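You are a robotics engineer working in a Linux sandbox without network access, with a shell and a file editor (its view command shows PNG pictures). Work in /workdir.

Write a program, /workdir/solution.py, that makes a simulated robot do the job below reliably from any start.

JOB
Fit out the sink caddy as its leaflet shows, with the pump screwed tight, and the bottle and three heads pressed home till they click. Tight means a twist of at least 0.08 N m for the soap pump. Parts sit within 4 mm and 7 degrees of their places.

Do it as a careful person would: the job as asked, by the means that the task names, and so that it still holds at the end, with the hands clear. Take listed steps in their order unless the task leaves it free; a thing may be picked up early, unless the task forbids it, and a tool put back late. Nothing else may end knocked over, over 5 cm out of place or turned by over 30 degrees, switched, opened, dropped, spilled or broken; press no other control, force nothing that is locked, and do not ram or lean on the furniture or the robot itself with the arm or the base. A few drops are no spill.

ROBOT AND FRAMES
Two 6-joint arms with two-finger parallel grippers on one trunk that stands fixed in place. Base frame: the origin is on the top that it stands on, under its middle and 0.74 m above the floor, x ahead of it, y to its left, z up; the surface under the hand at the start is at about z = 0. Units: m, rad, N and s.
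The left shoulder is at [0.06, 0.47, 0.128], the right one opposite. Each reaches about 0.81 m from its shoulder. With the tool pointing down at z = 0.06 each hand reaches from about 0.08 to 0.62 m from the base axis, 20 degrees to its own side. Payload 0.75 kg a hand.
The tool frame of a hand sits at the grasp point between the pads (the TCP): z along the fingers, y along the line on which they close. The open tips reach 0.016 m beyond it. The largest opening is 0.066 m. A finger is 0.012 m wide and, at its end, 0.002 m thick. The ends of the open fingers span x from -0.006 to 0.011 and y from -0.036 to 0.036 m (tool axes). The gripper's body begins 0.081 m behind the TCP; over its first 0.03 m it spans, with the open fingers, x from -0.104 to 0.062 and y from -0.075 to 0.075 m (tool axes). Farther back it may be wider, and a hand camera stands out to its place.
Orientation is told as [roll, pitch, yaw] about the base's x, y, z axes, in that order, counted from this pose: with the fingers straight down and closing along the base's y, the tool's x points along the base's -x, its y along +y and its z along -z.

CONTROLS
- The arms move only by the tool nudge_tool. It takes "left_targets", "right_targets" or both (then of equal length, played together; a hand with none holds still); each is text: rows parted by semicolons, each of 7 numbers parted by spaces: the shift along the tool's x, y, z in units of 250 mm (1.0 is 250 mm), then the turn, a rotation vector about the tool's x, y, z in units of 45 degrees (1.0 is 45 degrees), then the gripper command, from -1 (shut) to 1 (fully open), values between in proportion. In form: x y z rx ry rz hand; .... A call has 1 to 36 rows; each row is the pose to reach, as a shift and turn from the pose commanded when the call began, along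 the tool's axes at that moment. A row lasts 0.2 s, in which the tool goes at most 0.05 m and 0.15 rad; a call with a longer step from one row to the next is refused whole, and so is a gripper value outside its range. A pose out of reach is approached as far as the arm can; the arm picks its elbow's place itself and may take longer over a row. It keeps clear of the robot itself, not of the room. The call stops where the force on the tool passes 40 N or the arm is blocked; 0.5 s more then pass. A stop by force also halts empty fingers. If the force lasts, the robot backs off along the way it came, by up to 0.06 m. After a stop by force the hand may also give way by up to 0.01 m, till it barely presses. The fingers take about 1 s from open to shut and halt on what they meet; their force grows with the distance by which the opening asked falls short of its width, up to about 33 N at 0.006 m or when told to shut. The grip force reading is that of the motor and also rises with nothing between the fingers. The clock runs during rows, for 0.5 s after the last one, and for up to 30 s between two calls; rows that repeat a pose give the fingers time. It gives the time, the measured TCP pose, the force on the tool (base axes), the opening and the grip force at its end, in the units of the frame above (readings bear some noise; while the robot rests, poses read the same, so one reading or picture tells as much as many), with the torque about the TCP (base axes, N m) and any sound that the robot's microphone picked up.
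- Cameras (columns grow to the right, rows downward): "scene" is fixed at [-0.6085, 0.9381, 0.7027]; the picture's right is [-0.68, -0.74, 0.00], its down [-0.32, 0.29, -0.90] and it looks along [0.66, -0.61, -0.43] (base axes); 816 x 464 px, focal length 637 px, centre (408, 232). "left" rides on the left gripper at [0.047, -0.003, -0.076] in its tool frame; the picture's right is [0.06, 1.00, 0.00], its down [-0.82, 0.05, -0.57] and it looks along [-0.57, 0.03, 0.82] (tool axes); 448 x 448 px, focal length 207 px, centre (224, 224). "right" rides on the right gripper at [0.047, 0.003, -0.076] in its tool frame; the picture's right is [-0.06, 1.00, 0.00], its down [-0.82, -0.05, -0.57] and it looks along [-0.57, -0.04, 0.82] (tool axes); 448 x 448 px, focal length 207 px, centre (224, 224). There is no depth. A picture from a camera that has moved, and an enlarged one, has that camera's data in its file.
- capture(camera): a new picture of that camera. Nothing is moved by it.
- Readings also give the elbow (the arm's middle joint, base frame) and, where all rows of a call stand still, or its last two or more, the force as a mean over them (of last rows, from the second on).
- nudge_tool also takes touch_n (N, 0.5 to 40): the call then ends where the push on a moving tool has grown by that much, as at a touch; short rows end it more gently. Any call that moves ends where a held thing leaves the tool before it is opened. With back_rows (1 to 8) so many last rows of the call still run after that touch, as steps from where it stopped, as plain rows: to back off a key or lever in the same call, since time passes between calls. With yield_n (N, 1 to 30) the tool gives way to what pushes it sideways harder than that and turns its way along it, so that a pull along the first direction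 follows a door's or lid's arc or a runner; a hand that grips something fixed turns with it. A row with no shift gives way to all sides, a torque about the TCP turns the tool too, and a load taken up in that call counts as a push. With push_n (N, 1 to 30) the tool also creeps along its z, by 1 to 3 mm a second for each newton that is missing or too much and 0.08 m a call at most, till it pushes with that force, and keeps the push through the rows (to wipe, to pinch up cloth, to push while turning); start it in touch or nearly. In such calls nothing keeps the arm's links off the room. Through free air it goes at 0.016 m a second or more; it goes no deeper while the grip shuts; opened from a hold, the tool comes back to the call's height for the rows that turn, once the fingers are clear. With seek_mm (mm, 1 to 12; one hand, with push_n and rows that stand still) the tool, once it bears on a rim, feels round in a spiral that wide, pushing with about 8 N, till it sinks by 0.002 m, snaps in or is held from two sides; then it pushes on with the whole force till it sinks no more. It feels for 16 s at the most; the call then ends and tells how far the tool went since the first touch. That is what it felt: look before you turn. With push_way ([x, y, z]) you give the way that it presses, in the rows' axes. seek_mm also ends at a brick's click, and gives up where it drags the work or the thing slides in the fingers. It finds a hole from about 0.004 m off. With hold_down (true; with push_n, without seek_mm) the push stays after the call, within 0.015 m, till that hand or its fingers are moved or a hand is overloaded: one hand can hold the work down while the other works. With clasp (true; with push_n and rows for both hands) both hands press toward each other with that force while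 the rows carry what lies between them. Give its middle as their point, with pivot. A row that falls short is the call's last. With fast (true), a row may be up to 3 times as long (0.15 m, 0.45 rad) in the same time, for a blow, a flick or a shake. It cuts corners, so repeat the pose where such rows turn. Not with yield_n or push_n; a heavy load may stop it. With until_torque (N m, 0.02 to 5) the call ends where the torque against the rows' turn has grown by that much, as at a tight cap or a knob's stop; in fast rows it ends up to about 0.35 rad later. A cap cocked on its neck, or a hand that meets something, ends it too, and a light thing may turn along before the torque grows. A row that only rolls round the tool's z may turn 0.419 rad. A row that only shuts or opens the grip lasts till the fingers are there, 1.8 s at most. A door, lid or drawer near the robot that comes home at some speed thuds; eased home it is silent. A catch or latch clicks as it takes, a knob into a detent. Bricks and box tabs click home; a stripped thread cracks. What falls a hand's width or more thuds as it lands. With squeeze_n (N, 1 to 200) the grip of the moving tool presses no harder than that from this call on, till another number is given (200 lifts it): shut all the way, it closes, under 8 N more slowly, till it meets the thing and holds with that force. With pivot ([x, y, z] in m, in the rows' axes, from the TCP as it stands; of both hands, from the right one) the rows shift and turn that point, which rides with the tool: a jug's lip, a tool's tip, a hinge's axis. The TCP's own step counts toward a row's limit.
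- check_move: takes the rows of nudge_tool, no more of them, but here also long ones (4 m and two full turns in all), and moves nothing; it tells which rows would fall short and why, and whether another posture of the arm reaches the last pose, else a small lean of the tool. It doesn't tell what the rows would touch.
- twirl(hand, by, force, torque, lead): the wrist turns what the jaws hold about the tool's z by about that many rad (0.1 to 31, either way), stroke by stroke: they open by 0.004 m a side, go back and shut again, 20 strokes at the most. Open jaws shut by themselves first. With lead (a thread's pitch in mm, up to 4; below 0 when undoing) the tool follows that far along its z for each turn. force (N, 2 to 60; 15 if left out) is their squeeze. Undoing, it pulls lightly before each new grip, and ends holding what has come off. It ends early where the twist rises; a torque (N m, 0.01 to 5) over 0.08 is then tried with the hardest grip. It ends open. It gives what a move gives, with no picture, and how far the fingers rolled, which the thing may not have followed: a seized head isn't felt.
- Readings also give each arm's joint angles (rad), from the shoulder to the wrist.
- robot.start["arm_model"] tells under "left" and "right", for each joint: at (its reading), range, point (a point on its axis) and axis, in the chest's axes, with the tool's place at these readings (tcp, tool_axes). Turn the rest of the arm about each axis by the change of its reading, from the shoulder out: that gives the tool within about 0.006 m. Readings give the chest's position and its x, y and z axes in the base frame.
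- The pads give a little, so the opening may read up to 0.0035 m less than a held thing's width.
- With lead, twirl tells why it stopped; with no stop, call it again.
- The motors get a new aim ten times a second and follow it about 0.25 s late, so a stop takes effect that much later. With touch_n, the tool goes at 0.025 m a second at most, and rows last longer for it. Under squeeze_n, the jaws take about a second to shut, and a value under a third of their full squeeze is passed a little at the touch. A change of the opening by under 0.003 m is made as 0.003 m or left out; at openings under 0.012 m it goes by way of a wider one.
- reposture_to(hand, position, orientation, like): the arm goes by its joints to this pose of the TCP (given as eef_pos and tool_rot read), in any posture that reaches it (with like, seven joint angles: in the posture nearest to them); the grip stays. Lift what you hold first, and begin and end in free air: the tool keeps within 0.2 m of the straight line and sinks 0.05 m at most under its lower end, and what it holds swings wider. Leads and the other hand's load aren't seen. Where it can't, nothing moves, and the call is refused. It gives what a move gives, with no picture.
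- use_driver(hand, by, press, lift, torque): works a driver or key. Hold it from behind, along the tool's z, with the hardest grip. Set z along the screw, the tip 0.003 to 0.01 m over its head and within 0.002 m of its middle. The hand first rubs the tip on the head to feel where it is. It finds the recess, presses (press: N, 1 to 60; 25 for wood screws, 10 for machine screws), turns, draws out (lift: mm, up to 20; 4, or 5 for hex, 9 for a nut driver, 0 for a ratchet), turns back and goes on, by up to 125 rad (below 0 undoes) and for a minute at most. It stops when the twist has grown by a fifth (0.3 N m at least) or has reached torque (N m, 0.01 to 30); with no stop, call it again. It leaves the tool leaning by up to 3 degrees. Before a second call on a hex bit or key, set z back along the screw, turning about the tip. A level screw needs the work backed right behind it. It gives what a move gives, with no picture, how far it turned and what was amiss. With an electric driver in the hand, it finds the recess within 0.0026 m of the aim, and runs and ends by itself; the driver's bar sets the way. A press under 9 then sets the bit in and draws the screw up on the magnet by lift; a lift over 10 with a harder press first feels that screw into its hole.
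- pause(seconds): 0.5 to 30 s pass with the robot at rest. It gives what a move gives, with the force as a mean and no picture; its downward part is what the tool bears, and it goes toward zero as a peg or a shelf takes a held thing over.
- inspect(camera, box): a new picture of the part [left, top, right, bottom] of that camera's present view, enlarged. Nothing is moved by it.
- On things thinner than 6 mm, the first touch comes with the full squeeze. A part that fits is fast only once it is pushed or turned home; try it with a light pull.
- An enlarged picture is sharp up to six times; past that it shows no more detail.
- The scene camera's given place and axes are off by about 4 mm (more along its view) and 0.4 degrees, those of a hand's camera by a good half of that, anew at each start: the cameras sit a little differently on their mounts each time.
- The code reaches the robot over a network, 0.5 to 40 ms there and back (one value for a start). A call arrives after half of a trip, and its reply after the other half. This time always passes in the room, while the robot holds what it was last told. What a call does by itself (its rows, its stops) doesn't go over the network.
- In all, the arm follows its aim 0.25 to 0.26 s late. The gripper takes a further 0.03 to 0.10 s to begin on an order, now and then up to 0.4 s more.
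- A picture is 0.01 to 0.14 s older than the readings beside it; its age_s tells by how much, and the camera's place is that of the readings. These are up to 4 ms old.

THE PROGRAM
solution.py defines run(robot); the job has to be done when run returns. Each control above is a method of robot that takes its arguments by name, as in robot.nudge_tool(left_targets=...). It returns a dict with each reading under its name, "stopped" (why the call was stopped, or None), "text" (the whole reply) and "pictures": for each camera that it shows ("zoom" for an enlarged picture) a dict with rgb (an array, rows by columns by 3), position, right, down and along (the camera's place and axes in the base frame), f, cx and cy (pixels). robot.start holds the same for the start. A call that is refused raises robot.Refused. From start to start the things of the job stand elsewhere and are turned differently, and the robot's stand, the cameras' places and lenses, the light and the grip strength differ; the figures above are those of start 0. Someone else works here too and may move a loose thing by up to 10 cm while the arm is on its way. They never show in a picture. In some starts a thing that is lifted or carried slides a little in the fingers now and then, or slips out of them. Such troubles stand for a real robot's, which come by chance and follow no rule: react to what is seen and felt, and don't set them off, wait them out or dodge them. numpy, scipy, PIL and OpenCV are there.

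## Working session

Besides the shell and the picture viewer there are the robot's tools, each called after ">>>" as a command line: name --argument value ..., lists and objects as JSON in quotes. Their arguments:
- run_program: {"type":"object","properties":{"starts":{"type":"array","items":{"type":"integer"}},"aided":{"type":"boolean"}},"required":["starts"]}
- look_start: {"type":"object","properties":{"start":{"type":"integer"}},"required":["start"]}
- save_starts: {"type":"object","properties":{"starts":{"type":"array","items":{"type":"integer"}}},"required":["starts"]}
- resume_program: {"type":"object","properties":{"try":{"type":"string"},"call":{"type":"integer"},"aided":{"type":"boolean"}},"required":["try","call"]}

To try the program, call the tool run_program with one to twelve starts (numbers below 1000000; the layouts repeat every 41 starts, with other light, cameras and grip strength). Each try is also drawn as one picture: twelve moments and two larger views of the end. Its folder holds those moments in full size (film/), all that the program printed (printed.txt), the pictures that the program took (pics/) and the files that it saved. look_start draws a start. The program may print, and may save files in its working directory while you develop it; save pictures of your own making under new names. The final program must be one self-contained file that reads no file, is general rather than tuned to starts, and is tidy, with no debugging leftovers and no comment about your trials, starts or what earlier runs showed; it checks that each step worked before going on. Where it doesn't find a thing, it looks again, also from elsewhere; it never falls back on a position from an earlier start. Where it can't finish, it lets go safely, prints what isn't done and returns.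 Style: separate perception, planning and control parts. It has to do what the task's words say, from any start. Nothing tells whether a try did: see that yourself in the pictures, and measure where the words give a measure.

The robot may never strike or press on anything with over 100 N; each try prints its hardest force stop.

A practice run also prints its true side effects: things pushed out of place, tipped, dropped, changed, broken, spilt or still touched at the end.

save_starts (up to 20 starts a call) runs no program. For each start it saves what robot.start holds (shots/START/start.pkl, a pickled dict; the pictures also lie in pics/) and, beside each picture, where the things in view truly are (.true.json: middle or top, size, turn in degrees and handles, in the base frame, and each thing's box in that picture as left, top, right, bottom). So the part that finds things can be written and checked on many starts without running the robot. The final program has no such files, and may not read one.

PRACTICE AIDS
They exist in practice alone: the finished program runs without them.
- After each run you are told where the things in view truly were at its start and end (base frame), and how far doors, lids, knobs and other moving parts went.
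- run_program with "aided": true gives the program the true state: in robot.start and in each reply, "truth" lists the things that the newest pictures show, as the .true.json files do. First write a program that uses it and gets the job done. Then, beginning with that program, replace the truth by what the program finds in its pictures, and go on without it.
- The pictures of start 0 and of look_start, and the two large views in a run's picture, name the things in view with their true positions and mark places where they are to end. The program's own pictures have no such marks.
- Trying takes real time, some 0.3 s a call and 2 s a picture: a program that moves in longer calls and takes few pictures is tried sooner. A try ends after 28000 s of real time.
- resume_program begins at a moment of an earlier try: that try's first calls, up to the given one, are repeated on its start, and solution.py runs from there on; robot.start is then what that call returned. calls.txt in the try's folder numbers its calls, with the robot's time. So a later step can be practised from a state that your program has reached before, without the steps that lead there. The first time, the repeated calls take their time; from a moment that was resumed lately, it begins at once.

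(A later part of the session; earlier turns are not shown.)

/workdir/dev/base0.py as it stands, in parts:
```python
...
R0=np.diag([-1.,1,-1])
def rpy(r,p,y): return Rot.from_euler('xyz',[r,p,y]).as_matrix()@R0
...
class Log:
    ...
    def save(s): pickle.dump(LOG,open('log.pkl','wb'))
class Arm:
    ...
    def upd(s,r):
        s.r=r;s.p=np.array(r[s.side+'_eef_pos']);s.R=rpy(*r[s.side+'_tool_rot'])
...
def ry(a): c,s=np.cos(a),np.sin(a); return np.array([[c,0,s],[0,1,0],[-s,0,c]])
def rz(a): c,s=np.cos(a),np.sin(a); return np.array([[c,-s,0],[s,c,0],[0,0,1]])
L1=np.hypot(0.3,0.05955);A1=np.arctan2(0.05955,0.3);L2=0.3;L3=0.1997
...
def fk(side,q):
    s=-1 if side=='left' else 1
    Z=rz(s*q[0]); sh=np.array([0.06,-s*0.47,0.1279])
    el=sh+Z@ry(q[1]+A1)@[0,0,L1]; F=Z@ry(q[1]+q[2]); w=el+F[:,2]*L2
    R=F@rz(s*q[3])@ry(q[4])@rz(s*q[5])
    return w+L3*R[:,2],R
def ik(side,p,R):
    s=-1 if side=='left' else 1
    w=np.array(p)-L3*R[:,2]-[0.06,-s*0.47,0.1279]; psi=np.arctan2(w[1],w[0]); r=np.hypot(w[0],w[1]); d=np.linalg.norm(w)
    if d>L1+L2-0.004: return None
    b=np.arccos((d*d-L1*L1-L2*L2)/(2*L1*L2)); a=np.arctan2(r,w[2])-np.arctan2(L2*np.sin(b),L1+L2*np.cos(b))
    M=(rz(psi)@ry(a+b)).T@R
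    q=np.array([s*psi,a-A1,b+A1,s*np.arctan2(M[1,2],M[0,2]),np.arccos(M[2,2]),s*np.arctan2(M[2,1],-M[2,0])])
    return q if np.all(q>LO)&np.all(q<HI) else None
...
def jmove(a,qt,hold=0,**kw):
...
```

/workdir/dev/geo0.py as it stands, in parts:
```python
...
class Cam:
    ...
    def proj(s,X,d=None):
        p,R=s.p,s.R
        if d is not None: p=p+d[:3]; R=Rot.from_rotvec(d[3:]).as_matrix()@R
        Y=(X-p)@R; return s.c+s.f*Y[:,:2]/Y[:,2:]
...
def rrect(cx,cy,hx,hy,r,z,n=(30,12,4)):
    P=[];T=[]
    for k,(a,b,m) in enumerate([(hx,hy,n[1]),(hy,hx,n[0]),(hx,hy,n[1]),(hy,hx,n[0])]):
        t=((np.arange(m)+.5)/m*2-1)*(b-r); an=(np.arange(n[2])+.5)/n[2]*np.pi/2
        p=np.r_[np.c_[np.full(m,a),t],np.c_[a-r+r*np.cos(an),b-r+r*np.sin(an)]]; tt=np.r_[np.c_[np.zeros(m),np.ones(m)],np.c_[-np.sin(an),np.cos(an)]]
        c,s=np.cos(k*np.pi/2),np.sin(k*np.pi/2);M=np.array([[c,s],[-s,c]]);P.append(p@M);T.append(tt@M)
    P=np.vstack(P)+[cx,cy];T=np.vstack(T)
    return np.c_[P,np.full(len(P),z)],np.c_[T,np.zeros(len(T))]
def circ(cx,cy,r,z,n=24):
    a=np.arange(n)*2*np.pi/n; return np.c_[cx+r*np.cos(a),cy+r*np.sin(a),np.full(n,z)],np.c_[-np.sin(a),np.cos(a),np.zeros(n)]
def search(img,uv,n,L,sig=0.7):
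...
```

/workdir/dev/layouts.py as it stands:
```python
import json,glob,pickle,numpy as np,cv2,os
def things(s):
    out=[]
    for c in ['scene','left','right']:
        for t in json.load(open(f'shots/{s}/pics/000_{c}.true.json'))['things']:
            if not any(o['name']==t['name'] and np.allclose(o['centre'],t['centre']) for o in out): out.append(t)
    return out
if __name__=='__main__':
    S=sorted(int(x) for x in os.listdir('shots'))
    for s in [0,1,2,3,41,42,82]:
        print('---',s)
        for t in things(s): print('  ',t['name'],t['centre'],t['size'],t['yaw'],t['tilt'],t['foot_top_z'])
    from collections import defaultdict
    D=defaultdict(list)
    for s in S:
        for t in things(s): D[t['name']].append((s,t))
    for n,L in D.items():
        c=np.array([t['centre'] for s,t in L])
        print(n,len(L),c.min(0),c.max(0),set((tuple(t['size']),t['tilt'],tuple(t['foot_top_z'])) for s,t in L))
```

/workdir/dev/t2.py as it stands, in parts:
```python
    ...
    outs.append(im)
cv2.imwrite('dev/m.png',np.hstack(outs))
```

```bash
cd /workdir; cat >> dev/geo0.py <<'E'
def coarse(c,X,T,rng=30):
    g=cv2.GaussianBlur(c.img.astype('f4'),(0,0),1.5); gx=cv2.Sobel(g,-1,1,0)/8; gy=cv2.Sobel(g,-1,0,1)/8
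    k=np.argmax(gx**2+gy**2,2)[...,None]; gx=np.take_along_axis(gx,k,2)[...,0]; gy=np.take_along_axis(gy,k,2)[...,0]; m=np.hypot(gx,gy)+1e-6; w=m/(m+3)
    C=w*(gx*gx-gy*gy)/m**2; S=w*2*gx*gy/m**2; best=(-1,None); H,W=C.shape
    v=X.mean(0)-c.p; v/=np.linalg.norm(v); e1=np.cross(v,c.R[:,0]); e1/=np.linalg.norm(e1); e2=np.cross(v,e1)
    for roll in np.arange(-.08,.081,.02):
      for a in np.arange(-.13,.131,.01):
        ds=np.array([np.r_[0,0,0,v*roll+e1*a+e2*b] for b in np.arange(-.13,.131,.01)])
        Rm=Rot.from_rotvec(ds[:,3:]).as_matrix()@c.R; Y=(X-c.p)@Rm; uv=c.c+c.f*Y[...,:2]/Y[...,2:]; Y=(X+1e-3*T-c.p)@Rm; t=c.c+c.f*Y[...,:2]/Y[...,2:]-uv
        an=2*np.arctan2(t[...,1],t[...,0]); i=np.clip(uv[...,1].round().astype(int),0,H-1); j=np.clip(uv[...,0].round().astype(int),0,W-1)
        sc=(-(C[i,j]*np.cos(an)+S[i,j]*np.sin(an))).mean(1); k=np.argmax(sc)
        if sc[k]>best[0]: best=(sc[k],ds[k])
    return best
def meas(c,X,T,d,L):
    uv=c.proj(X,d); t=c.proj(X+1e-4*T,d)-uv; n=np.c_[-t[:,1],t[:,0]]/np.linalg.norm(t,axis=1)[:,None]
    off,ok,b=search(c.img,uv,n,L); return ok,uv+off[:,None]*n,n
def fit(cs,X,T,d,Ls=(6,4,3,2)):
    for L in Ls:
        M=[meas(c,X,T,d,L*max(1,c.f/400)) for c in cs]
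        f=lambda d:np.concatenate([((c.proj(X[ok],d)-m[ok])*n[ok]).sum(1) for c,(ok,m,n) in zip(cs,M)]+[d/[.05,.05,.05,.3,.3,.3]])
        r=least_squares(f,d,loss='cauchy',f_scale=L/6,x_scale=0.01); d=r.x
    return d,r.fun[:-6],M
E
cat > dev/t3.py <<'E'
import sys; sys.path.insert(0,'dev')
from geo0 import *
import pickle
P='runs/010_start4/pics/'
a=np.radians(90);Rc=Rot.from_euler('z',a).as_matrix();pc=np.array([0.244,0.101,0])
F=sorted(glob.glob(P+'*.png'))[4:]
st=[]
for f in F:
    if 'zoom' not in f: st.append([])
    st[-1].append(f)
sc=[]
for s in st:
    c=Cam(s[0]); v=pc-c.p; sc.append(-v[2]/np.linalg.norm(v))
outs=[]
for k in np.argsort(sc)[::-1][:2]:
    cs=[Cam(f) for f in st[k]]; X,T=rrect(0,0,.15,.044,.012,.042); X=X@Rc.T+pc;T=T@Rc.T
    s,d=coarse(cs[0],X,T); d,r,M=fit(cs[:1],X,T,d); d,r,M=fit(cs,X,T,d,(3,2)); print(st[k],s,d.round(4),np.median(abs(r)))
    gx,gy=np.meshgrid(np.arange(-160,160,.2)/1e3,np.arange(50,-50,-.2)/1e3); G=np.c_[gx.ravel(),gy.ravel(),np.full(gx.size,.042)]@Rc.T+pc
    o=None
    for c in cs:
        uv=c.proj(G,d).reshape(*gx.shape,2).astype('f4'); w=cv2.remap(c.img,uv[...,0],uv[...,1],cv2.INTER_CUBIC); ins=((uv>1)&(uv<446)).all(2)
        o=w if o is None else np.where(ins[...,None],w,o)
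    for x in range(-150,151,10): cv2.line(o,((x+160)*5,0),((x+160)*5,15),(0,0,255)); cv2.putText(o,str(x),((x+160)*5-10,27),0,.35,(0,0,255))
    outs.append(o)
cv2.imwrite('dev/m.png',np.vstack(outs))
E
python3 dev/t3.py
```

```text
['runs/010_start4/pics/162_left.png', 'runs/010_start4/pics/163_zoom.png', 'runs/010_start4/pics/164_zoom.png'] 0.6504037917113008 [-0.0029 -0.0082  0.0004  0.0019 -0.0388  0.0756] 0.13134259079521093
['runs/010_start4/pics/157_left.png', 'runs/010_start4/pics/158_zoom.png', 'runs/010_start4/pics/159_zoom.png'] 0.6451112243790746 [-0.0047 -0.0026  0.0031 -0.0152 -0.0619  0.0687] 0.13039592560491076
```

View /workdir/dev/m.png

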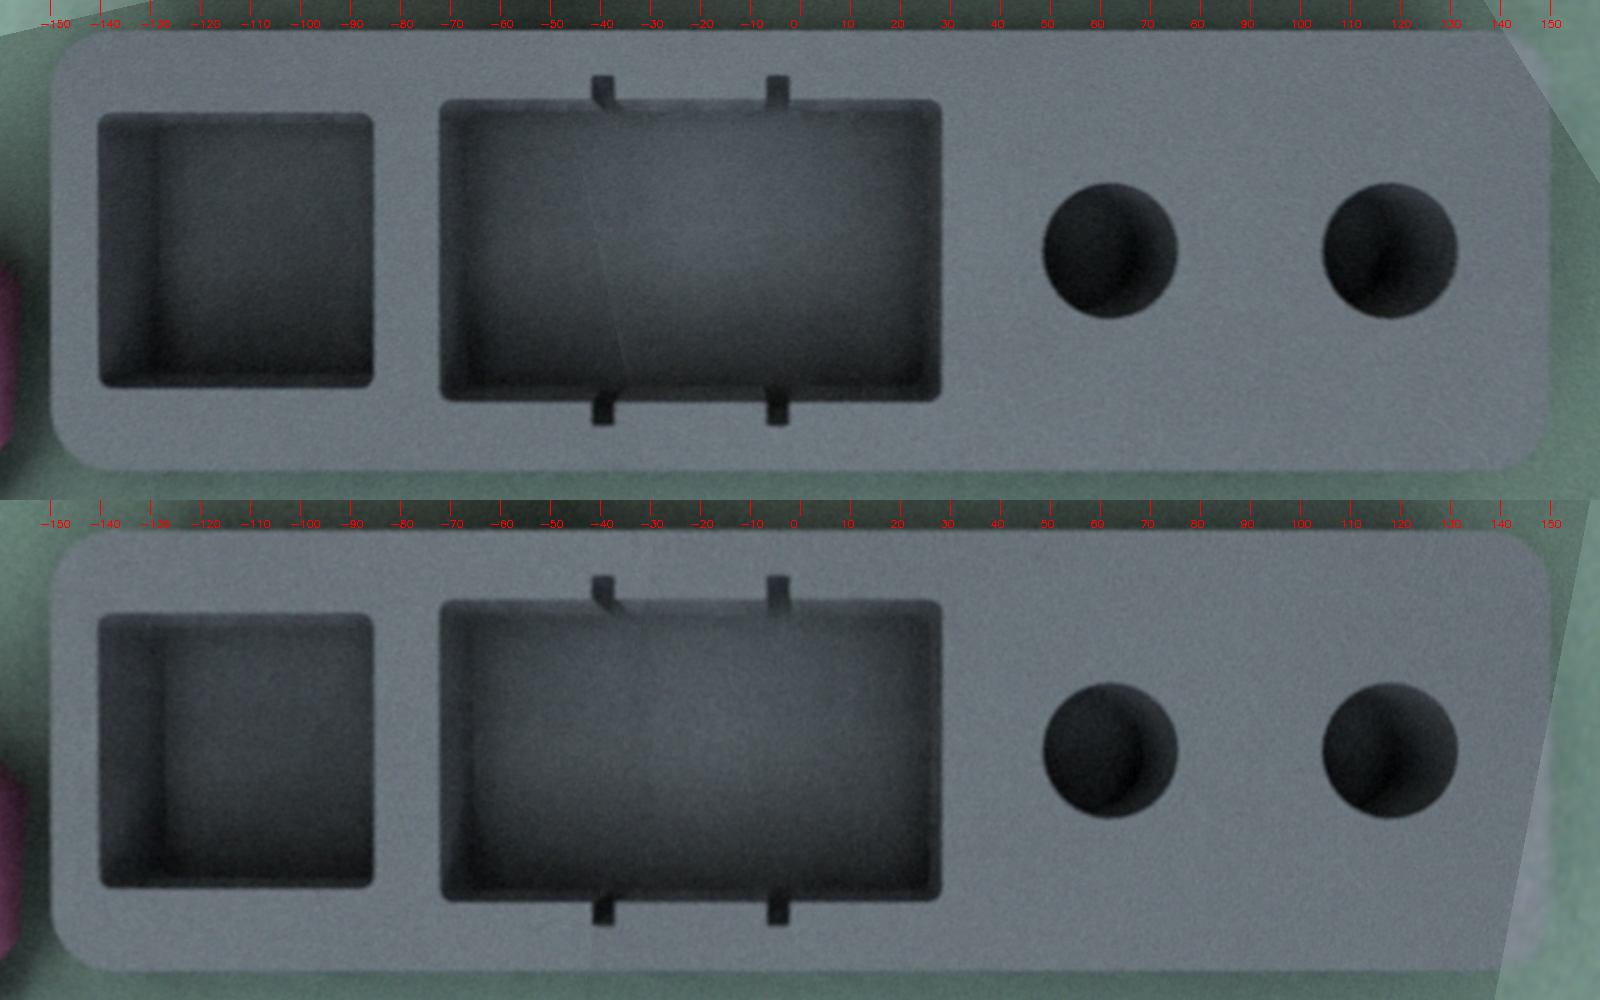

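```bash
cd /workdir
cat > dev/t4.py <<'E'
import sys; sys.path.insert(0,'dev')
from geo0 import *
from layouts import things
import pickle
def caddy():
    parts=[rrect(0,0,.15,.044,.012,.042),rrect(-.113,0,.0275,.0275,.003,.042,(10,10,1)),rrect(-.022,0,.05,.03,.003,.042,(20,12,1)),circ(.062,0,.0135,.042),circ(.118,0,.0135,.042)]
    X=np.vstack([p[0] for p in parts]);T=np.vstack([p[1] for p in parts])
    k=~((np.minimum(abs(X[:,0]+.0395),abs(X[:,0]+.0045))<.004)&(abs(X[:,1])<.031)); return X[k],T[k]
def stations(run):
    log=pickle.load(open(run+'/log.pkl','rb')); F=sorted(glob.glob(run+'/pics/*.png'))[3:]; st=[]; k=0; last=None; prev=None
    for n,name,kw,r,dt in log:
        if name in('nudge_tool','start'): prev=last; last=r
        if name=='capture': st.append(dict(side=kw['camera'],r=last,prev=prev,files=[]))
        if name in('capture','inspect'):
            if kw['camera']!='scene': st[-1]['files'].append(F[k])
            k+=1
    return st
if __name__=='__main__':
  for run in sys.argv[1:]:
    s=int(run.split('start')[1]); t=[t for t in things(s%41) if t['name']=='sink caddy'][0]
    Rc=Rot.from_euler('z',t['yaw'],degrees=True).as_matrix();pc=np.array(t['centre'])*[1,1,0]; X,T=caddy(); X=X@Rc.T+pc;T=T@Rc.T
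    st=stations(run)
    for S in st:
        cs=[Cam(f) for f in S['files']]; sc,d=coarse(cs[0],X[::2],T[::2]); d,r,M=fit(cs[:1],X,T,d); d,r,M=fit(cs,X,T,d,(3,2))
        S.update(d=d,p=cs[0].p+d[:3],R=Rot.from_rotvec(d[3:]).as_matrix()@cs[0].R,p0=cs[0].p,R0=cs[0].R,res=np.median(abs(r)),sc=sc)
    print(run,len(st),np.round([S['res'] for S in st],2))
    pickle.dump(st,open(f'dev/st{s}.pkl','wb'))
E
time (python3 dev/t4.py runs/010_start0 runs/010_start4 & python3 dev/t4.py runs/010_start9; wait)
cat > dev/t5.py <<'E'
import sys; sys.path.insert(0,'dev')
from base0 import *
np.set_printoptions(suppress=True,linewidth=200,precision=1)
st=pickle.load(open('dev/st9.pkl','rb'))
for S in st[:16]+st[-12:]:
    h=S['side'];q=np.delete(S['r'][h+'_joint angles'],2);qp=np.delete(S['prev'][h+'_joint angles'],2);p=np.array(S['r'][h+'_eef_pos']);R=rpy(*S['r'][h+'_tool_rot'])
    E=S['R']@S['R0'].T; Rt=E@R; pt=S['p']+E@(p-S['p0'])
    qt=ik(h,pt,Rt)
    print(h,q.round(2),np.sign(q-qp),'dp',(pt-p)*1e3,'rot',np.degrees(Rot.from_matrix(E).as_rotvec()),'dq',None if qt is None else np.degrees(qt-q))
E
python3 dev/t5.py
```

```text
runs/010_start9 65 [0.17 0.22 0.19 0.19 0.17 0.2  0.22 0.18 0.15 0.17 0.22 0.18 0.22 0.17
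 0.17 0.16 0.19 0.19 0.19 0.23 0.15 0.17 0.18 0.2  0.18 0.17 0.18 0.21
 0.17 0.17 0.18 0.15 0.15 0.18 0.15 0.16 0.19 0.17 0.19 0.18 0.18 0.17
 0.2  0.16 0.17 0.17 0.17 0.18 0.18 0.18 0.14 0.17 0.16 0.14 0.16 0.19
 0.17 0.15 0.16 0.16 0.17 0.15 0.16 0.18 0.16]
runs/010_start0 57 [0.16 0.14 0.21 0.15 0.16 0.15 0.14 0.14 0.16 0.16 0.21 0.18 0.18 0.13
 0.16 0.16 0.16 0.16 0.17 0.16 0.15 0.14 0.2  0.16 0.16 0.17 0.17 0.14
 0.17 0.15 0.19 0.17 0.18 0.16 0.16 0.15 0.17 0.17 0.17 0.15 0.19 0.2
 0.19 0.19 0.16 0.15 0.17 0.16 0.14 0.18 0.2  0.16 0.2  0.16 0.2  0.19
 0.21]
runs/010_start4 49 [0.19 0.2  0.22 0.21 0.22 0.19 0.2  0.17 0.2  0.2  0.18 0.18 0.2  0.23
 0.19 0.18 0.22 0.2  0.21 0.25 0.19 0.21 0.21 0.19 0.2  0.2  0.2  0.2
 0.19 0.19 0.17 0.24 0.19 0.19 0.21 0.2  0.2  0.2  0.17 0.19 0.17 0.17
 0.16 0.18 0.2  0.17 0.18 0.17 0.15]
left [0.9 0.4 1.  0.2 1.6 0.6] [ 1.  1. -1.  1. -1.  1.] dp [-3.9  3.2  4.1] rot [-2.2  2.   1.5] dq [-1.  -1.9  2.8  2.8 -1.5  0.6]
left [ 1.1  0.7  0.5 -0.2  2.   0.6] [ 1.  1. -1. -1.  1. -1.] dp [-2.6  3.5  1.8] rot [-1.8  2.4  0.8] dq [-1.  -2.6  4.2  3.2 -2.2  1.3]
left [ 0.3 -0.5  2.5  1.1  1.   1.4] [-1. -1.  1.  1. -1.  1.] dp [2.4 1.4 7.1] rot [-2.3  1.1  2.6] dq [-1.2 -1.   0.3  2.   0.1  1.4]
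left [ 1.3  0.4  1.1 -0.3  1.5 -1.9] [ 1.  1. -1. -1.  1. -1.] dp [1.1 4.4 2.3] rot [-1.6  2.7  1.3] dq [-1.4 -1.2  0.9  3.1 -0.5  0.5]
left [0.8 0.5 0.8 0.5 1.7 2.5] [-1.  1. -1.  1.  1.  1.] dp [-1.1  2.4  7.6] rot [-2.2  1.5  1.3] dq [-0.9 -1.6  2.   2.4 -1.2  0.6]
left [ 0.8  0.5  0.9  0.3  1.8 -2.5] [ 1.  0.  1. -1.  1. -1.] dp [1.1 2.3 3.9] rot [-1.9  1.8  1.6] dq [-1.3 -0.9  1.3  2.7 -0.8  0.4]
left [ 1.1  0.5  0.7 -0.   1.9 -2.3] [ 1.  1. -1. -1.  1.  1.] dp [-0.6  3.7  2.3] rot [-2.   1.6  0.9] dq [-1.1 -2.   2.9  2.5 -1.7  0.7]
left [ 0.8  0.3  1.2  0.3  1.5 -2.4] [-1. -1.  1.  1. -1. -1.] dp [0.4 3.2 3.7] rot [-2.1  1.8  1.7] dq [-1.4 -1.   1.2  2.7 -0.7  0.5]
left [0.2 0.2 1.6 0.8 1.7 0.5] [-1. -1.  1.  1.  1.  1.] dp [-0.5  1.2  7.3] rot [-2.   0.7  2.4] dq [-1.  -1.3  1.4  2.4 -0.5  0.7]
left [ 0.6 -0.2  2.3  1.2  0.8 -0.4] [ 1. -1.  1.  1. -1. -1.] dp [0.6 4.3 5. ] rot [-1.9  1.7  2.9] dq [-0.9 -1.5  1.4  2.6 -0.3  0.8]
left [ 0.8 -0.4  2.2  0.5  0.6  0.1] [ 1. -1. -1. -1. -1.  1.] dp [-3.2  3.2  1.9] rot [-2.3  2.1  2.1] dq [-0.6 -1.4  1.3  2.6 -0.4  0.9]
left [ 0.7 -0.   1.5  0.3  1.4  0.3] [-1.  1. -1. -1.  1.  1.] dp [-5.2  1.6  3. ] rot [-2.4  1.5  1.7] dq [-1.  -1.5  1.8  2.7 -0.8  0.7]
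left [ 0.8  0.2  1.6  0.6  1.1 -2.5] [ 1.  1.  1.  1. -1. -1.] dp [2.9 3.9 4.6] rot [-2.1  1.9  2.3] dq [-1.5 -0.9  1.2  3.  -0.5 -0. ]
left [ 0.5 -0.1  2.   0.9  1.1 -0.5] [-1. -1.  1.  1.  1.  1.] dp [-0.6  3.3  5.1] rot [-2.2  1.4  2.5] dq [-1.3 -1.4  1.7  2.7 -0.4  0.3]
left [ 1.4  0.6  0.8 -0.3  1.9 -0.5] [ 1.  1. -1. -1.  1.  1.] dp [-1.4  6.4  1. ] rot [-1.7  2.4  0.9] dq [-1.1 -2.7  3.8  3.1 -2.   1.2]
left [ 1.1  0.2  1.2 -0.1  1.7  0.9] [-1. -1.  1.  1. -1.  1.] dp [-6.   2.6  0.1] rot [-2.1  2.   1.3] dq [-0.7 -1.5  1.9  2.7 -1.2  1. ]
right [ 0.8 -0.2  2.2  0.8  0.7 -0.2] [-1. -1.  1.  1. -1. -1.] dp [ 1.8 -1.7 -1.1] rot [-0.5 -3.1  1.8] dq [ 0.1 -0.3  0.4 -0.6 -1.  -3. ]
right [0.6 0.3 1.4 0.7 1.4 1.1] [-1.  1. -1. -1.  1.  1.] dp [-1.9  0.  -1.8] rot [-0.1 -3.1  2. ] dq [ 0.7 -1.   1.1 -1.5 -1.6 -2.4]
right [0.4 0.3 1.5 0.8 1.4 0.3] [-1.  1.  1.  1. -1. -1.] dp [-0.7 -0.5 -4.5] rot [-0.3 -3.   1.6] dq [ 0.5 -0.5  0.8 -1.3 -1.5 -2.6]
right [ 1.2  0.4  0.9 -0.2  1.8 -2.2] [ 1.  1. -1. -1.  1. -1.] dp [-0.2  6.2  2.3] rot [ 0.1 -1.   2.8] dq [ 0.5  1.  -2.1 -0.6  0.3 -2.6]
right [ 0.7  0.1  1.5  0.5  1.3 -0.6] [-1. -1.  1.  1. -1.  1.] dp [ 2.   0.9 -1.4] rot [ 0.2 -2.8  2.1] dq [ 0.4 -0.4  0.5 -1.  -1.5 -2.6]
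right [ 1.   0.5  0.9  0.   1.7 -0.7] [ 1.  1. -1. -1.  1. -1.] dp [1.1 4.1 0.6] rot [ 0.6 -1.8  2.8] dq [ 0.6 -0.3  0.5 -1.1 -1.7 -2.3]
right [ 1.2  0.4  1.1 -0.3  1.7  0. ] [ 1. -1.  1. -1. -1.  1.] dp [2.9 3.7 2.8] rot [ 0.2 -0.7  3.1] dq [ 0.1  0.1 -0.5 -0.8 -0.8 -3. ]
right [ 0.8 -0.3  2.1  0.7  0.8 -2.2] [-1. -1.  1.  1. -1. -1.] dp [0.4 1.5 1. ] rot [-0. -3.  2.] dq [ 0.6 -0.2  0.  -0.8 -1.1 -2.3]
right [ 0.8 -0.3  2.1  0.6  0.8 -0. ] [-1. -1. -1. -1.  1.  1.] dp [ 2.6 -1.  -0.2] rot [-0.4 -3.   2. ] dq [-0.  -0.2  0.4 -0.6 -1.  -3. ]
right [0.5 0.2 1.6 0.8 1.4 1.1] [-1.  1. -1.  1.  1.  1.] dp [-1.8 -1.  -3.5] rot [-0.  -2.8  1.9] dq [ 0.6 -0.8  1.  -1.3 -1.4 -2.4]
right [ 1.   0.7  0.4  0.   2.1 -0.3] [ 1.  1. -1. -1.  1. -1.] dp [0.4 3.9 0.3] rot [ 0.7 -1.6  2.5] dq [ 0.7 -1.   1.6 -1.4 -2.2 -2.3]
right [ 0.1 -0.1  2.2  1.   1.3  2.5] [-1. -1.  1.  1. -1.  1.] dp [-2.5  0.2 -3.4] rot [-1.1 -2.6  1.7] dq [ 0.7 -0.5  0.3 -1.2 -0.9 -2.1]
real	0m25.292s
user	0m37.851s
sys	0m2.709s
```

```bash
cd /workdir; cat > dev/t6.py <<'E'
import sys; sys.path.insert(0,'dev')
from base0 import *
np.set_printoptions(suppress=True,linewidth=200,precision=2)
def frames(side,q):
    s=-1 if side=='left' else 1
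    Z=rz(s*q[0]); sh=np.array([0.06,-s*0.47,0.1279])
    el=sh+Z@ry(q[1]+A1)@[0,0,L1]; F=Z@ry(q[1]+q[2]); w=el+F[:,2]*L2
    G=F@rz(s*q[3]); R=G@ry(q[4])@rz(s*q[5])
    return np.array([sh,sh,el,el,w,w]),np.array([s*Z[:,2],Z[:,1],Z[:,1],s*F[:,2],G[:,1],s*R[:,2]]),w+L3*R[:,2],R
def cross(a): return np.array([[0,-a[2],a[1]],[a[2],0,-a[0]],[-a[1],a[0],0]])
def feats(S):
    h=S['side'];q=np.delete(S['r'][h+'_joint angles'],2);qp=np.delete(S['prev'][h+'_joint angles'],2)
    P,A,p,R=frames(h,q); c=S['p0']
    J=np.r_[np.cross(A,c-P).T,A.T]
    ms=[(0.8,P[1]+.7*(P[2]-P[1]),1),(0.35,P[2]+.3*(P[4]-P[2]),2),(0.4,P[2]+.8*(P[4]-P[2]),3),(0.9,P[4]+R@[-0.012,0,0.08],5)]
    tau=np.array([sum(A[j]@np.cross(x-P[j],[0,0,-9.81*m]) for m,x,k in ms if k>=j) for j in range(6)])
    F={'off':J,'mount':np.block([[R,0*R],[0*R,R]]),'base':np.block([[np.eye(3),-cross(c-P[0])],[0*R,np.eye(3)]]),'grav':(J*tau)[:,1:],'play':J*np.sign(q-qp),'gsign':(J*np.tanh(tau/0.05))[:,3:],
       'scale':J*q,'sin':J*np.sin(q),'cos':J*np.cos(q),'len':np.r_[np.c_[P[2]-P[1],P[4]-P[2]],np.zeros((3,2))]}
    for j in range(1,5): F['ax%d'%j]=np.c_[tuple(np.r_[np.cross(e,c-P[j]),e] for e in (np.cross(A[j],A[j+1]) if j!=1 else np.cross(A[1],A[0]),))]
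    y=np.r_[S['p']-S['p0'],Rot.from_matrix(S['R']@S['R0'].T).as_rotvec()]
    return F,y,c,p
if __name__=='__main__':
  for s in(0,4,9):
    st=pickle.load(open(f'dev/st{s}.pkl','rb'))
    for h in('left','right'):
        D=[feats(S) for S in st if S['side']==h]
        if len(D)<15: continue
        print('---',s,h,len(D))
        W=np.array([1e3]*3+[250]*3)
        for use in(['off'],['off','mount'],['off','mount','base'],['off','mount','base','grav'],['off','mount','base','play'],['off','mount','base','gsign'],['off','mount','base','sin','cos'],['off','mount','base','len'],['off','mount','base','grav','play','gsign']):
            A=np.vstack([np.hstack([F[u] for u in use])*W[:,None] for F,y,c,p in D]); b=np.concatenate([y*W for F,y,c,p in D])
            x=np.linalg.solve(A.T@A+np.eye(A.shape[1])*100,A.T@b); r=(b-A@x).reshape(-1,6)/W
            rt=np.array([r_[:3]+np.cross(r_[3:],S[3]+[0,0,0]-S[2]) for r_,S in zip(r,D)])
            print(use[3:] or use,'cam mm',r[:,:3].std(0)*1e3,'tcp',rt.std(0)*1e3,'deg',np.degrees(r[:,3:].std(0)))
        print(np.round(x*1e3,1))
E
python3 dev/t6.py
```

```text
--- 0 left 40
['off'] cam mm [1.88 2.08 1.66] tcp [1.59 1.98 1.62] deg [0.18 0.28 0.22]
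['off', 'mount'] cam mm [0.86 1.56 1.55] tcp [0.7  1.49 1.54] deg [0.1  0.24 0.12]
['off', 'mount', 'base'] cam mm [0.68 0.38 0.4 ] tcp [0.51 0.32 0.36] deg [0.07 0.15 0.05]
['grav'] cam mm [0.66 0.4  0.38] tcp [0.49 0.33 0.34] deg [0.07 0.15 0.05]
['play'] cam mm [0.68 0.38 0.4 ] tcp [0.51 0.32 0.36] deg [0.07 0.15 0.05]
['gsign'] cam mm [0.71 0.41 0.39] tcp [0.56 0.35 0.36] deg [0.07 0.13 0.05]
['sin', 'cos'] cam mm [0.66 0.39 0.37] tcp [0.49 0.32 0.33] deg [0.07 0.15 0.05]
['len'] cam mm [0.66 0.38 0.38] tcp [0.48 0.32 0.34] deg [0.07 0.15 0.05]
['grav', 'play', 'gsign'] cam mm [0.7  0.41 0.36] tcp [0.56 0.36 0.33] deg [0.07 0.13 0.05]
[  2.5  -8.2  -4.8 -20.4 -27.5  -1.3  -0.5   3.5   1.6   4.   -0.6  24.6  -7.2  -0.4  -0.6   0.9  10.2  -2.5  -0.3   0.6  -6.4  -2.7   0.7  -0.   -0.1  -0.4  -0.1  -0.4  -0.3   1.9   0.8  -0.3]
--- 0 right 17
['off'] cam mm [1.82 2.13 1.92] tcp [1.9  1.71 2.  ] deg [0.38 0.22 0.33]
['off', 'mount'] cam mm [1.3  1.9  1.97] tcp [1.26 1.42 1.99] deg [0.35 0.21 0.31]
['off', 'mount', 'base'] cam mm [0.68 0.44 0.38] tcp [0.53 0.32 0.32] deg [0.1  0.15 0.09]
['grav'] cam mm [0.7  0.4  0.36] tcp [0.55 0.31 0.29] deg [0.09 0.14 0.09]
['play'] cam mm [0.58 0.51 0.38] tcp [0.44 0.37 0.32] deg [0.12 0.13 0.09]
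['gsign'] cam mm [0.68 0.44 0.38] tcp [0.53 0.31 0.33] deg [0.11 0.14 0.09]
['sin', 'cos'] cam mm [0.7  0.39 0.35] tcp [0.56 0.31 0.29] deg [0.08 0.14 0.08]
['len'] cam mm [0.69 0.42 0.37] tcp [0.54 0.32 0.29] deg [0.1  0.15 0.09]
['grav', 'play', 'gsign'] cam mm [0.61 0.45 0.41] tcp [0.48 0.36 0.38] deg [0.09 0.12 0.08]
[  4.1 -14.1   4.7 -26.5  32.3  -8.2  -1.1  -1.5  -1.8   2.2  -1.9  -8.2   7.9   3.8   0.7   1.5  13.    4.1   0.6   0.8   1.5  -4.7  10.1  -0.6  -0.9  -0.4  -1.1  -0.4   0.1  -0.2   2.1   0.2]
--- 4 left 40
['off'] cam mm [2.12 2.37 1.1 ] tcp [1.93 2.19 1.16] deg [0.18 0.34 0.08]
['off', 'mount'] cam mm [1.77 1.55 0.8 ] tcp [1.39 1.36 0.82] deg [0.17 0.34 0.08]
['off', 'mount', 'base'] cam mm [1.13 0.74 0.45] tcp [0.84 0.6  0.41] deg [0.14 0.25 0.06]
['grav'] cam mm [1.17 0.74 0.44] tcp [0.9  0.59 0.41] deg [0.14 0.23 0.06]
['play'] cam mm [1.09 0.71 0.46] tcp [0.82 0.57 0.42] deg [0.14 0.24 0.07]
['gsign'] cam mm [1.18 0.75 0.45] tcp [0.92 0.6  0.42] deg [0.14 0.22 0.06]
['sin', 'cos'] cam mm [1.12 0.72 0.43] tcp [0.88 0.59 0.4 ] deg [0.13 0.21 0.06]
['len'] cam mm [1.13 0.67 0.49] tcp [0.84 0.55 0.45] deg [0.13 0.25 0.06]
['grav', 'play', 'gsign'] cam mm [1.13 0.71 0.48] tcp [0.89 0.56 0.44] deg [0.14 0.21 0.07]
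[  3.3  -3.7  -5.9 -39.1 -31.4  24.4   1.7  -2.2  -1.3  -0.1   0.7 -46.6  -7.1  -2.8   0.8  -0.4   1.1  -3.3   0.1   1.4   6.5   4.9  36.   -0.9   0.5   0.1  -0.6  -0.    0.4   1.    0.1  -1.8]
--- 9 left 40
['off'] cam mm [2.16 1.27 1.62] tcp [2.15 1.3  1.62] deg [0.17 0.17 0.18]
['off', 'mount'] cam mm [1.01 0.84 1.33] tcp [0.88 0.9  1.34] deg [0.17 0.15 0.17]
['off', 'mount', 'base'] cam mm [0.65 0.47 0.45] tcp [0.51 0.41 0.39] deg [0.07 0.14 0.1 ]
['grav'] cam mm [0.64 0.44 0.42] tcp [0.5  0.39 0.37] deg [0.06 0.14 0.1 ]
['play'] cam mm [0.64 0.44 0.45] tcp [0.49 0.38 0.4 ] deg [0.07 0.14 0.09]
['gsign'] cam mm [0.67 0.46 0.45] tcp [0.53 0.39 0.39] deg [0.07 0.14 0.09]
['sin', 'cos'] cam mm [0.63 0.42 0.41] tcp [0.48 0.35 0.38] deg [0.06 0.14 0.08]
['len'] cam mm [0.62 0.36 0.45] tcp [0.48 0.31 0.4 ] deg [0.07 0.14 0.1 ]
['grav', 'play', 'gsign'] cam mm [0.64 0.43 0.42] tcp [0.52 0.38 0.38] deg [0.07 0.13 0.09]
[-8.7 -9.5 -1.1 39.6 -7.8  7.8  2.3 -0.9  0.3  0.9  0.4 -4.6 -3.9  2.7 -0.4 -1.4  9.1  8.7 -0.3  1.1 -4.2 -2.5 -7.3 -0.2 -0.4 -0.3 -0.3 -0.4 -1.   1.   0.1  1.3]
--- 9 right 25
['off'] cam mm [1.91 1.52 0.85] tcp [1.68 1.62 0.89] deg [0.16 0.32 0.07]
['off', 'mount'] cam mm [1.39 0.69 0.52] tcp [1.   0.6  0.44] deg [0.1  0.33 0.04]
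['off', 'mount', 'base'] cam mm [1.31 0.73 0.53] tcp [0.97 0.59 0.44] deg [0.13 0.29 0.05]
['grav'] cam mm [1.36 0.73 0.48] tcp [1.03 0.6  0.43] deg [0.13 0.27 0.05]
['play'] cam mm [1.33 0.72 0.52] tcp [0.99 0.58 0.44] deg [0.14 0.28 0.05]
['gsign'] cam mm [1.35 0.73 0.53] tcp [1.02 0.6  0.46] deg [0.13 0.27 0.04]
['sin', 'cos'] cam mm [1.2  0.77 0.45] tcp [0.86 0.66 0.41] deg [0.13 0.27 0.06]
['len'] cam mm [1.33 0.67 0.54] tcp [0.99 0.54 0.46] deg [0.13 0.29 0.05]
['grav', 'play', 'gsign'] cam mm [1.38 0.72 0.48] tcp [1.08 0.58 0.45] deg [0.13 0.25 0.05]
[  4.4 -10.   19.3 -17.  -20.5 -15.1  -0.6  -3.3  -0.4   1.2  -1.  -27.6  -0.6   0.6   0.1  -6.    3.6   4.4  -0.2  -3.5   2.6   0.7  -8.9  -0.1  -0.1  -0.4   0.5  -0.6  -0.2   0.9   0.3   2. ]
```

```bash
cd /workdir
cat dev/base0.py > solution.py; cat >> solution.py <<'E'
def step(a,ds,**kw):
    rows=';'.join(' '.join('%.6f'%x for x in [*(a.R.T@np.array(d)/0.25),0,0,0,a.grip]) for d in ds)
    r=a.robot.nudge_tool(**{a.side+'_targets':rows},**kw); a.upd(r); return r
def run(robot):
    robot=Log(robot); np.set_printoptions(suppress=True,precision=1,linewidth=200)
    a=Arm(robot,'left'); b=Arm(robot,'right')
    jmove(b,ik('right',[0.3,-0.5,0.3],rpy(0,0,0)))
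    jmove(a,ik('left',[0.3,0.12,0.15],rpy(0,0,0)))
    for k in range(3):
        p=a.p; r=robot.pause(seconds=0.5); a.upd(r); print('settle',(a.p-p)*1e3)
    for ax in range(3):
        p0=a.p.copy(); out=[]
        for sg in [1]*8+[-1]*16+[1]*8:
            step(a,[np.eye(3)[ax]*sg*1e-3]); out.append((a.p-p0)*1e3)
        print('axis',ax); print(np.array(out).T)
    a.grip=-1
    jmove(a,ik('left',[0.27,0.13,0.05],rpy(0,0,0)),hold=5)
    print(a.r['text'])
    robot.capture(camera='left')
    step(a,[[0,0,-0.005*i] for i in range(1,11)],touch_n=3); print(a.r['stopped'],a.p*1e3,a.r['left_wrist_force']); print(a.r['text'])
    robot.capture(camera='left')
    for i in range(14):
        step(a,[[0,0,-0.002]]*3); print(a.r['stopped'],a.p*1e3,a.r['left_tool_rot'],a.r['left_wrist_force'])
        if i%3==2: robot.capture(camera='left')
    step(a,[[0,0,0.02*i] for i in range(1,5)]); print(a.p*1e3)
    robot.save()
E
```

```text
(no output)
```

>>> run_program --starts '[0]'

```text
start 0: the program ran to its end; ended at 100 s after 124 calls; force stops 1, the hardest at 43 N; side effects: none; picture: runs/011_start0/film.png
truly, at the start (base frame, m): sink caddy middle [0.373, 0.043, 0.021], turned -85.0 degrees; caddy divider middle [0.391, 0.422, 0.032], turned -98.0 degrees; caddy divider middle [0.385, 0.378, 0.032], turned -98.0 degrees; washing-up pad middle [0.208, 0.243, 0.013], turned -88.0 degrees; washing-up pad middle [0.08, 0.143, 0.013], turned -88.0 degrees; washing-up pad middle [0.239, 0.026, 0.013], turned 166.0 degrees; dish brush handle middle [0.36, -0.154, 0.054], turned -66.0 degrees; cup brush handle middle [0.287, -0.175, 0.064], turned -64.0 degrees; dish soap bottle middle [0.212, 0.497, 0.027], turned 81.0 degrees; soap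 pump middle [0.276, 0.289, 0.017], turned -80.0 degrees; pump head middle [0.106, 0.269, 0.011], turned 79.0 degrees; dish brush head middle [0.368, -0.226, 0.022], turned -173.0 degrees; cup brush head middle [0.237, -0.346, 0.02], turned -19.0 degrees; caddy leaflet middle [0.559, 0.087, 0.133], turned -88.0 degrees; packing block middle [0.385, 0.378, 0.034], turned -98.0 degrees
truly, at the end (base frame, m): sink caddy middle [0.373, 0.043, 0.021], turned -85.0 degrees; caddy divider middle [0.391, 0.422, 0.032], turned -98.0 degrees; caddy divider middle [0.385, 0.378, 0.032], turned -98.0 degrees; washing-up pad middle [0.208, 0.243, 0.013], turned -88.0 degrees; washing-up pad middle [0.08, 0.143, 0.013], turned -88.0 degrees; washing-up pad middle [0.239, 0.026, 0.013], turned 166.0 degrees; dish brush handle middle [0.36, -0.154, 0.054], turned -66.0 degrees; cup brush handle middle [0.287, -0.175, 0.064], turned -64.0 degrees; dish soap bottle middle [0.212, 0.497, 0.027], turned 81.0 degrees; soap pump middle [0.276, 0.289, 0.017], turned -80.0 degrees; pump head middle [0.106, 0.269, 0.011], turned 79.0 degrees; dish brush head middle [0.368, -0.226, 0.022], turned -173.0 degrees; cup brush head middle [0.237, -0.346, 0.02], turned -19.0 degrees; packing block middle [0.385, 0.378, 0.034], turned -98.0 degrees; caddy leaflet middle [0.559, 0.087, 0.133], turned -88.0 degrees
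51, 0.0, 1.689, 0.023, 1.808, -0.148]
right_elbow: [0.0129, -0.463, 0.43]
left joints allow a turn about the tool's z of: [4.014, -1.92]
chest position: [0.0002, -0.0002, 0.1279]
chest axes: [[1.0, 0.0, 0.0], [0.0, 1.0, 0.0], [0.0, 0.0, 1.0]]
stopped in row 10 (left hand): the force on the tool changed by as much as was asked; the commanded pose now lies on the row's line, as far along as the tool got [272.6 127.9  15.5] [-0.9, 1.1, -0.8]
t: 82.4
left_eef_pos: [0.2726, 0.1279, 0.0155]
left_tool_rot: [-0.011, -0.011, 0.004]
left_wrist_force: [-0.9, 1.1, -0.8]
left_wrist_torque: [-0.08, -0.05, 0.01]
left_finger_gap: 0.0
left_finger_force: 23.0
left_joint angles: [1.016, 0.342, 0.0, 1.854, -0.003, 0.932, 1.021]
left_elbow: [0.1422, 0.337, 0.3908]
right_eef_pos: [0.3014, -0.503, 0.2996]
right_tool_rot: [0.022, 0.0, 0.0]
right_wrist_force: [0.3, 0.0, 0.3]
right_wrist_torque: [-0.01, 0.0, 0.03]
right_finger_gap: 0.066
right_finger_force: 0.2
right_joint angles: [-0.154, -0.351, 0.0, 1.689, 0.023, 1.808, -0.148]
right_elbow: [0.0129, -0.463, 0.43]
left joints allow a turn about the tool's z of: [4.014, -1.92]
chest position: [0.0002, -0.0002, 0.1279]
chest axes: [[1.0, 0.0, 0.0], [0.0, 1.0, 0.0], [0.0, 0.0, 1.0]]
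stopped in row 10 (left hand): the force on the tool changed by as much as was asked; the commanded pose now lies on the row's line, as far along as the tool got
None [272.6 127.9  15.5] [-0.011, -0.011, 0.004] [-0.1, -0.9, 0.9]
None [272.6 128.   15.5] [-0.011, -0.011, 0.004] [-0.4, 1.1, 7.9]
None [272.6 128.   15.5] [-0.011, -0.011, 0.004] [-2.7, 4.0, 12.8]
None [272.6 128.   15.4] [-0.011, -0.012, 0.004] [-3.6, 5.9, 16.4]
None [272.6 128.   15.4] [-0.012, -0.012, 0.004] [-4.1, 8.0, 19.1]
None [272.6 128.   15.4] [-0.014, -0.014, 0.002] [-6.5, 10.9, 24.0]
None [272.6 128.1  15.4] [-0.016, -0.015, 0.002] [-6.8, 11.6, 26.9]
None [272.6 128.1  15.4] [-0.018, -0.016, 0.002] [-9.3, 14.1, 31.5]
stopped in row 3 (left hand): the force on the tool passed its limit at 43 N (the readings are from after the stop); the commanded pose is now the measured one [272.9 125.6  15.9] [-0.026, -0.017, 0.0] [-0.3, -1.2, 0.0]
None [273.6 126.6  15.7] [-0.024, -0.017, 0.002] [-0.3, -1.3, -0.4]
None [273.7 126.5  15.6] [-0.026, -0.017, 0.002] [0.0, -1.0, 5.4]
None [273.7 126.4  15.6] [-0.026, -0.017, 0.002] [-1.6, 2.2, 7.9]
None [273.7 126.3  15.6] [-0.026, -0.017, 0.002] [-2.9, 5.0, 12.0]
None [273.7 126.1  15.5] [-0.028, -0.019, 0.002] [-3.3, 6.4, 18.0]
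[271.5 129.4  76.7]
```

```bash
cd /workdir; grep -v -E "^(right_|chest|left_elbow)" $(ls -d runs/*|tail -1)/printed.txt | head -60
```

```text
settle [-0.1  0.1 -0.1]
settle [-0.1  0.1  0.1]
settle [0.  0.1 0. ]
axis 0
[[ 0.   1.1  2.   2.5  3.   3.4  4.8  5.8  5.9  6.   6.   6.   5.9  3.8  2.   1.9  1.8  0.7 -0.4 -0.8 -2.1 -4.1 -4.5 -5.5 -5.5 -5.4 -5.  -4.5 -3.6 -3.1 -2.2 -0.7]
 [ 0.   0.6  1.4  1.5  1.8  2.   2.6  2.2  2.2  2.1  2.1  2.2  2.2  2.2  2.2  2.3  2.4  1.9  2.1  2.1  2.1  2.4  1.8  1.6  1.6  1.7  2.1  2.4  2.9  2.9  1.9  2.7]
 [ 0.1  0.2  0.6  0.9  1.1  1.3  1.4  2.3  2.5  2.6  2.7  2.7  2.6  1.4  0.2  0.6  0.6  0.4  0.1  0.6  1.1  0.7  0.9  0.5  0.6  0.7  0.7  0.9  1.   1.5  3.   3.3]]
axis 1
[[ 0.3  0.4  1.2  1.1  1.5  1.7  1.   0.8  0.9  0.9  0.9  0.9  2.   1.8  1.8  1.2  1.2  1.1  0.9  1.7  0.5  1.2  1.5  2.   2.1  2.1  2.1  1.3  1.1  1.1  1.   1.6]
 [ 0.2  0.2  0.9  1.9  2.5  3.5  4.3  5.6  5.7  5.7  5.7  5.6  4.1  3.7  3.   1.1 -0.1 -1.  -1.3 -2.1 -3.1 -4.2 -4.9 -5.9 -5.9 -6.  -5.9 -4.9 -4.3 -4.2 -2.7 -2. ]
 [ 0.1  0.2  0.  -0.7 -1.1 -2.  -2.4 -2.4 -2.4 -2.3 -2.2 -2.   0.1  0.3  1.2  3.1  3.9  4.4  4.3  3.9  3.7  4.3  3.6  3.9  3.9  3.9  3.8  3.2  1.6  1.5  0.2 -0.2]]
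axis 2
[[ 0.   0.   0.  -0.3 -0.9 -0.9 -0.9 -1.  -0.9 -0.9 -0.6 -0.2 -0.7 -0.5 -0.1 -0.1  0.  -0.2  0.1  0.2  0.3  0.1  0.3  0.2  0.2  0.1 -0.1 -0.8 -1.1 -1.3 -1.5 -1.4]
 [ 0.1  0.1  0.2  0.8  1.4  1.4  1.6  1.4  1.3  1.3  0.9  0.7  0.9  0.7  0.9  0.9  0.8  0.3  0.3  0.2  0.1  0.2  0.3  0.5  0.5  0.6  0.8  1.3  2.   2.2  2.2  2.5]
 [ 0.   0.   0.1  0.1  0.4  1.4  2.3  2.8  3.1  3.2  3.3  2.5  1.9  1.5  0.8  0.3  0.3  0.2 -0.5 -0.7 -1.5 -2.6 -3.3 -3.9 -4.  -4.1 -4.  -4.  -3.7 -3.3 -3.2 -2.4]]
t: 79.6
left_eef_pos: [0.2739, 0.1271, 0.0588]
left_tool_rot: [-0.015, -0.014, 0.003]
left_wrist_force: [0.7, -1.5, 0.8]
left_mean force: [0.34, -0.67, 0.78]
left_wrist_torque: [0.04, 0.06, 0.0]
left_finger_gap: 0.0
left_finger_force: 23.5
left_joint angles: [1.014, 0.265, 0.0, 1.803, -0.003, 1.052, 1.018]
left joints allow a turn about the tool's z of: [4.014, -1.92]
stopped in row 10 (left hand): the force on the tool changed by as much as was asked; the commanded pose now lies on the row's line, as far along as the tool got [272.6 127.9  15.5] [-0.9, 1.1, -0.8]
t: 82.4
left_eef_pos: [0.2726, 0.1279, 0.0155]
left_tool_rot: [-0.011, -0.011, 0.004]
left_wrist_force: [-0.9, 1.1, -0.8]
left_wrist_torque: [-0.08, -0.05, 0.01]
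left_finger_gap: 0.0
left_finger_force: 23.0
left_joint angles: [1.016, 0.342, 0.0, 1.854, -0.003, 0.932, 1.021]
left joints allow a turn about the tool's z of: [4.014, -1.92]
stopped in row 10 (left hand): the force on the tool changed by as much as was asked; the commanded pose now lies on the row's line, as far along as the tool got
None [272.6 127.9  15.5] [-0.011, -0.011, 0.004] [-0.1, -0.9, 0.9]
None [272.6 128.   15.5] [-0.011, -0.011, 0.004] [-0.4, 1.1, 7.9]
None [272.6 128.   15.5] [-0.011, -0.011, 0.004] [-2.7, 4.0, 12.8]
None [272.6 128.   15.4] [-0.011, -0.012, 0.004] [-3.6, 5.9, 16.4]
None [272.6 128.   15.4] [-0.012, -0.012, 0.004] [-4.1, 8.0, 19.1]
None [272.6 128.   15.4] [-0.014, -0.014, 0.002] [-6.5, 10.9, 24.0]
None [272.6 128.1  15.4] [-0.016, -0.015, 0.002] [-6.8, 11.6, 26.9]
None [272.6 128.1  15.4] [-0.018, -0.016, 0.002] [-9.3, 14.1, 31.5]
stopped in row 3 (left hand): the force on the tool passed its limit at 43 N (the readings are from after the stop); the commanded pose is now the measured one [272.9 125.6  15.9] [-0.026, -0.017, 0.0] [-0.3, -1.2, 0.0]
None [273.6 126.6  15.7] [-0.024, -0.017, 0.002] [-0.3, -1.3, -0.4]
None [273.7 126.5  15.6] [-0.026, -0.017, 0.002] [0.0, -1.0, 5.4]
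None [273.7 126.4  15.6] [-0.026, -0.017, 0.002] [-1.6, 2.2, 7.9]
None [273.7 126.3  15.6] [-0.026, -0.017, 0.002] [-2.9, 5.0, 12.0]
None [273.7 126.1  15.5] [-0.028, -0.019, 0.002] [-3.3, 6.4, 18.0]
[271.5 129.4  76.7]
```

```bash
cd /workdir
cat dev/base0.py > solution.py; cat >> solution.py <<'E'
def run(robot):
    robot=Log(robot); rng=np.random.default_rng(0); out=[]
    for h,pos in(('left',[0.33,0.12,0.22]),('right',[0.3,-0.3,0.22])):
        r=robot.reposture_to(hand=h,position=pos,orientation=[0,0,0]); print(r['text'][:300])
        qc=ik(h,pos,rpy(0,0,0)); q0=qc.copy()
        def go(qs,tag):
            nonlocal qc
            p,R=fk(h,qc)
            rows=';'.join(' '.join('%.7f'%x for x in [*(R.T@(fk(h,q)[0]-p)/0.25),*(Rot.from_matrix(R.T@fk(h,q)[1]).as_rotvec()/(np.pi/4)),1]) for q in qs)
            r=robot.nudge_tool(**{h+'_targets':rows}); qc=qs[-1]
            out.append((h,tag,qc.copy(),ik(h,r[h+'_eef_pos'],rpy(*r[h+'_tool_rot'])),r[h+'_wrist_force']))
        for sg in [1]*20+[-1]*40+[1]*20: go([qc+sg*0.001*np.array([1,1,-1,1,1,1])],'ramp')
        for k in range(16):
            t=q0+rng.normal(0,0.003,6); s=np.array([1,-1,1,1,1,1])*(1 if k<8 else -1)
            go([t+0.03*s,t+0.03*s,t+0.015*s,t],'runup'); go([t],'wait')
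        for k in range(10):
            t=q0+rng.normal(0,0.003,6); s=np.array([1,-1,1,1,1,1])
            go([t+a*s for a in(0.03,0.03,-0.024,-0.024,0.018,0.018,-0.014,-0.014,0.011,0.011,-0.008,-0.008,0.005,-0.003,0)],'dither')
        for k in range(10):
            t=q0+rng.normal(0,0.003,6); s=np.array([1,-1,1,1,1,1])
            go([t+a*s for a in(0.03,0.03,0.025,0.02,0.015,0.01,0.005,0)],'slow')
    pickle.dump(out,open('fr.pkl','wb'))
E
cat > dev/t7.py <<'E'
import pickle,numpy as np,sys,cv2
np.set_printoptions(suppress=True,linewidth=220,precision=1)
ims=[]
for run in sys.argv[1:]:
  o=pickle.load(open(run+'/fr.pkl','rb'))
  for h in('left','right'):
    for tag in('runup','wait','dither','slow'):
        E=np.array([(q-c)*1e3 for hh,t,c,q,f in o if hh==h and t==tag])
        if len(E)==16: print(h,tag,E[:8].mean(0),E[:8].std(0),'|',E[8:].mean(0),E[8:].std(0))
        else: print(h,tag,E.mean(0),E.std(0))
    C=np.array([c for hh,t,c,q,f in o if hh==h and t=='ramp']);Q=np.array([q for hh,t,c,q,f in o if hh==h and t=='ramp'])
    im=np.full((250,1500,3),255,np.uint8)
    for j in range(6):
        m=C[:,j].mean(); pts=np.c_[125+250*j+(C[:,j]-m)*5000,125-(Q[:,j]-m)*5000].astype(int)
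        cv2.polylines(im,[pts],False,(0,0,255)); cv2.line(im,(250*j+25,225),(250*j+225,25),(0,0,0))
    ims.append(im)
cv2.imwrite('dev/m.png',np.vstack(ims))
E
```

```text
(no output)
```

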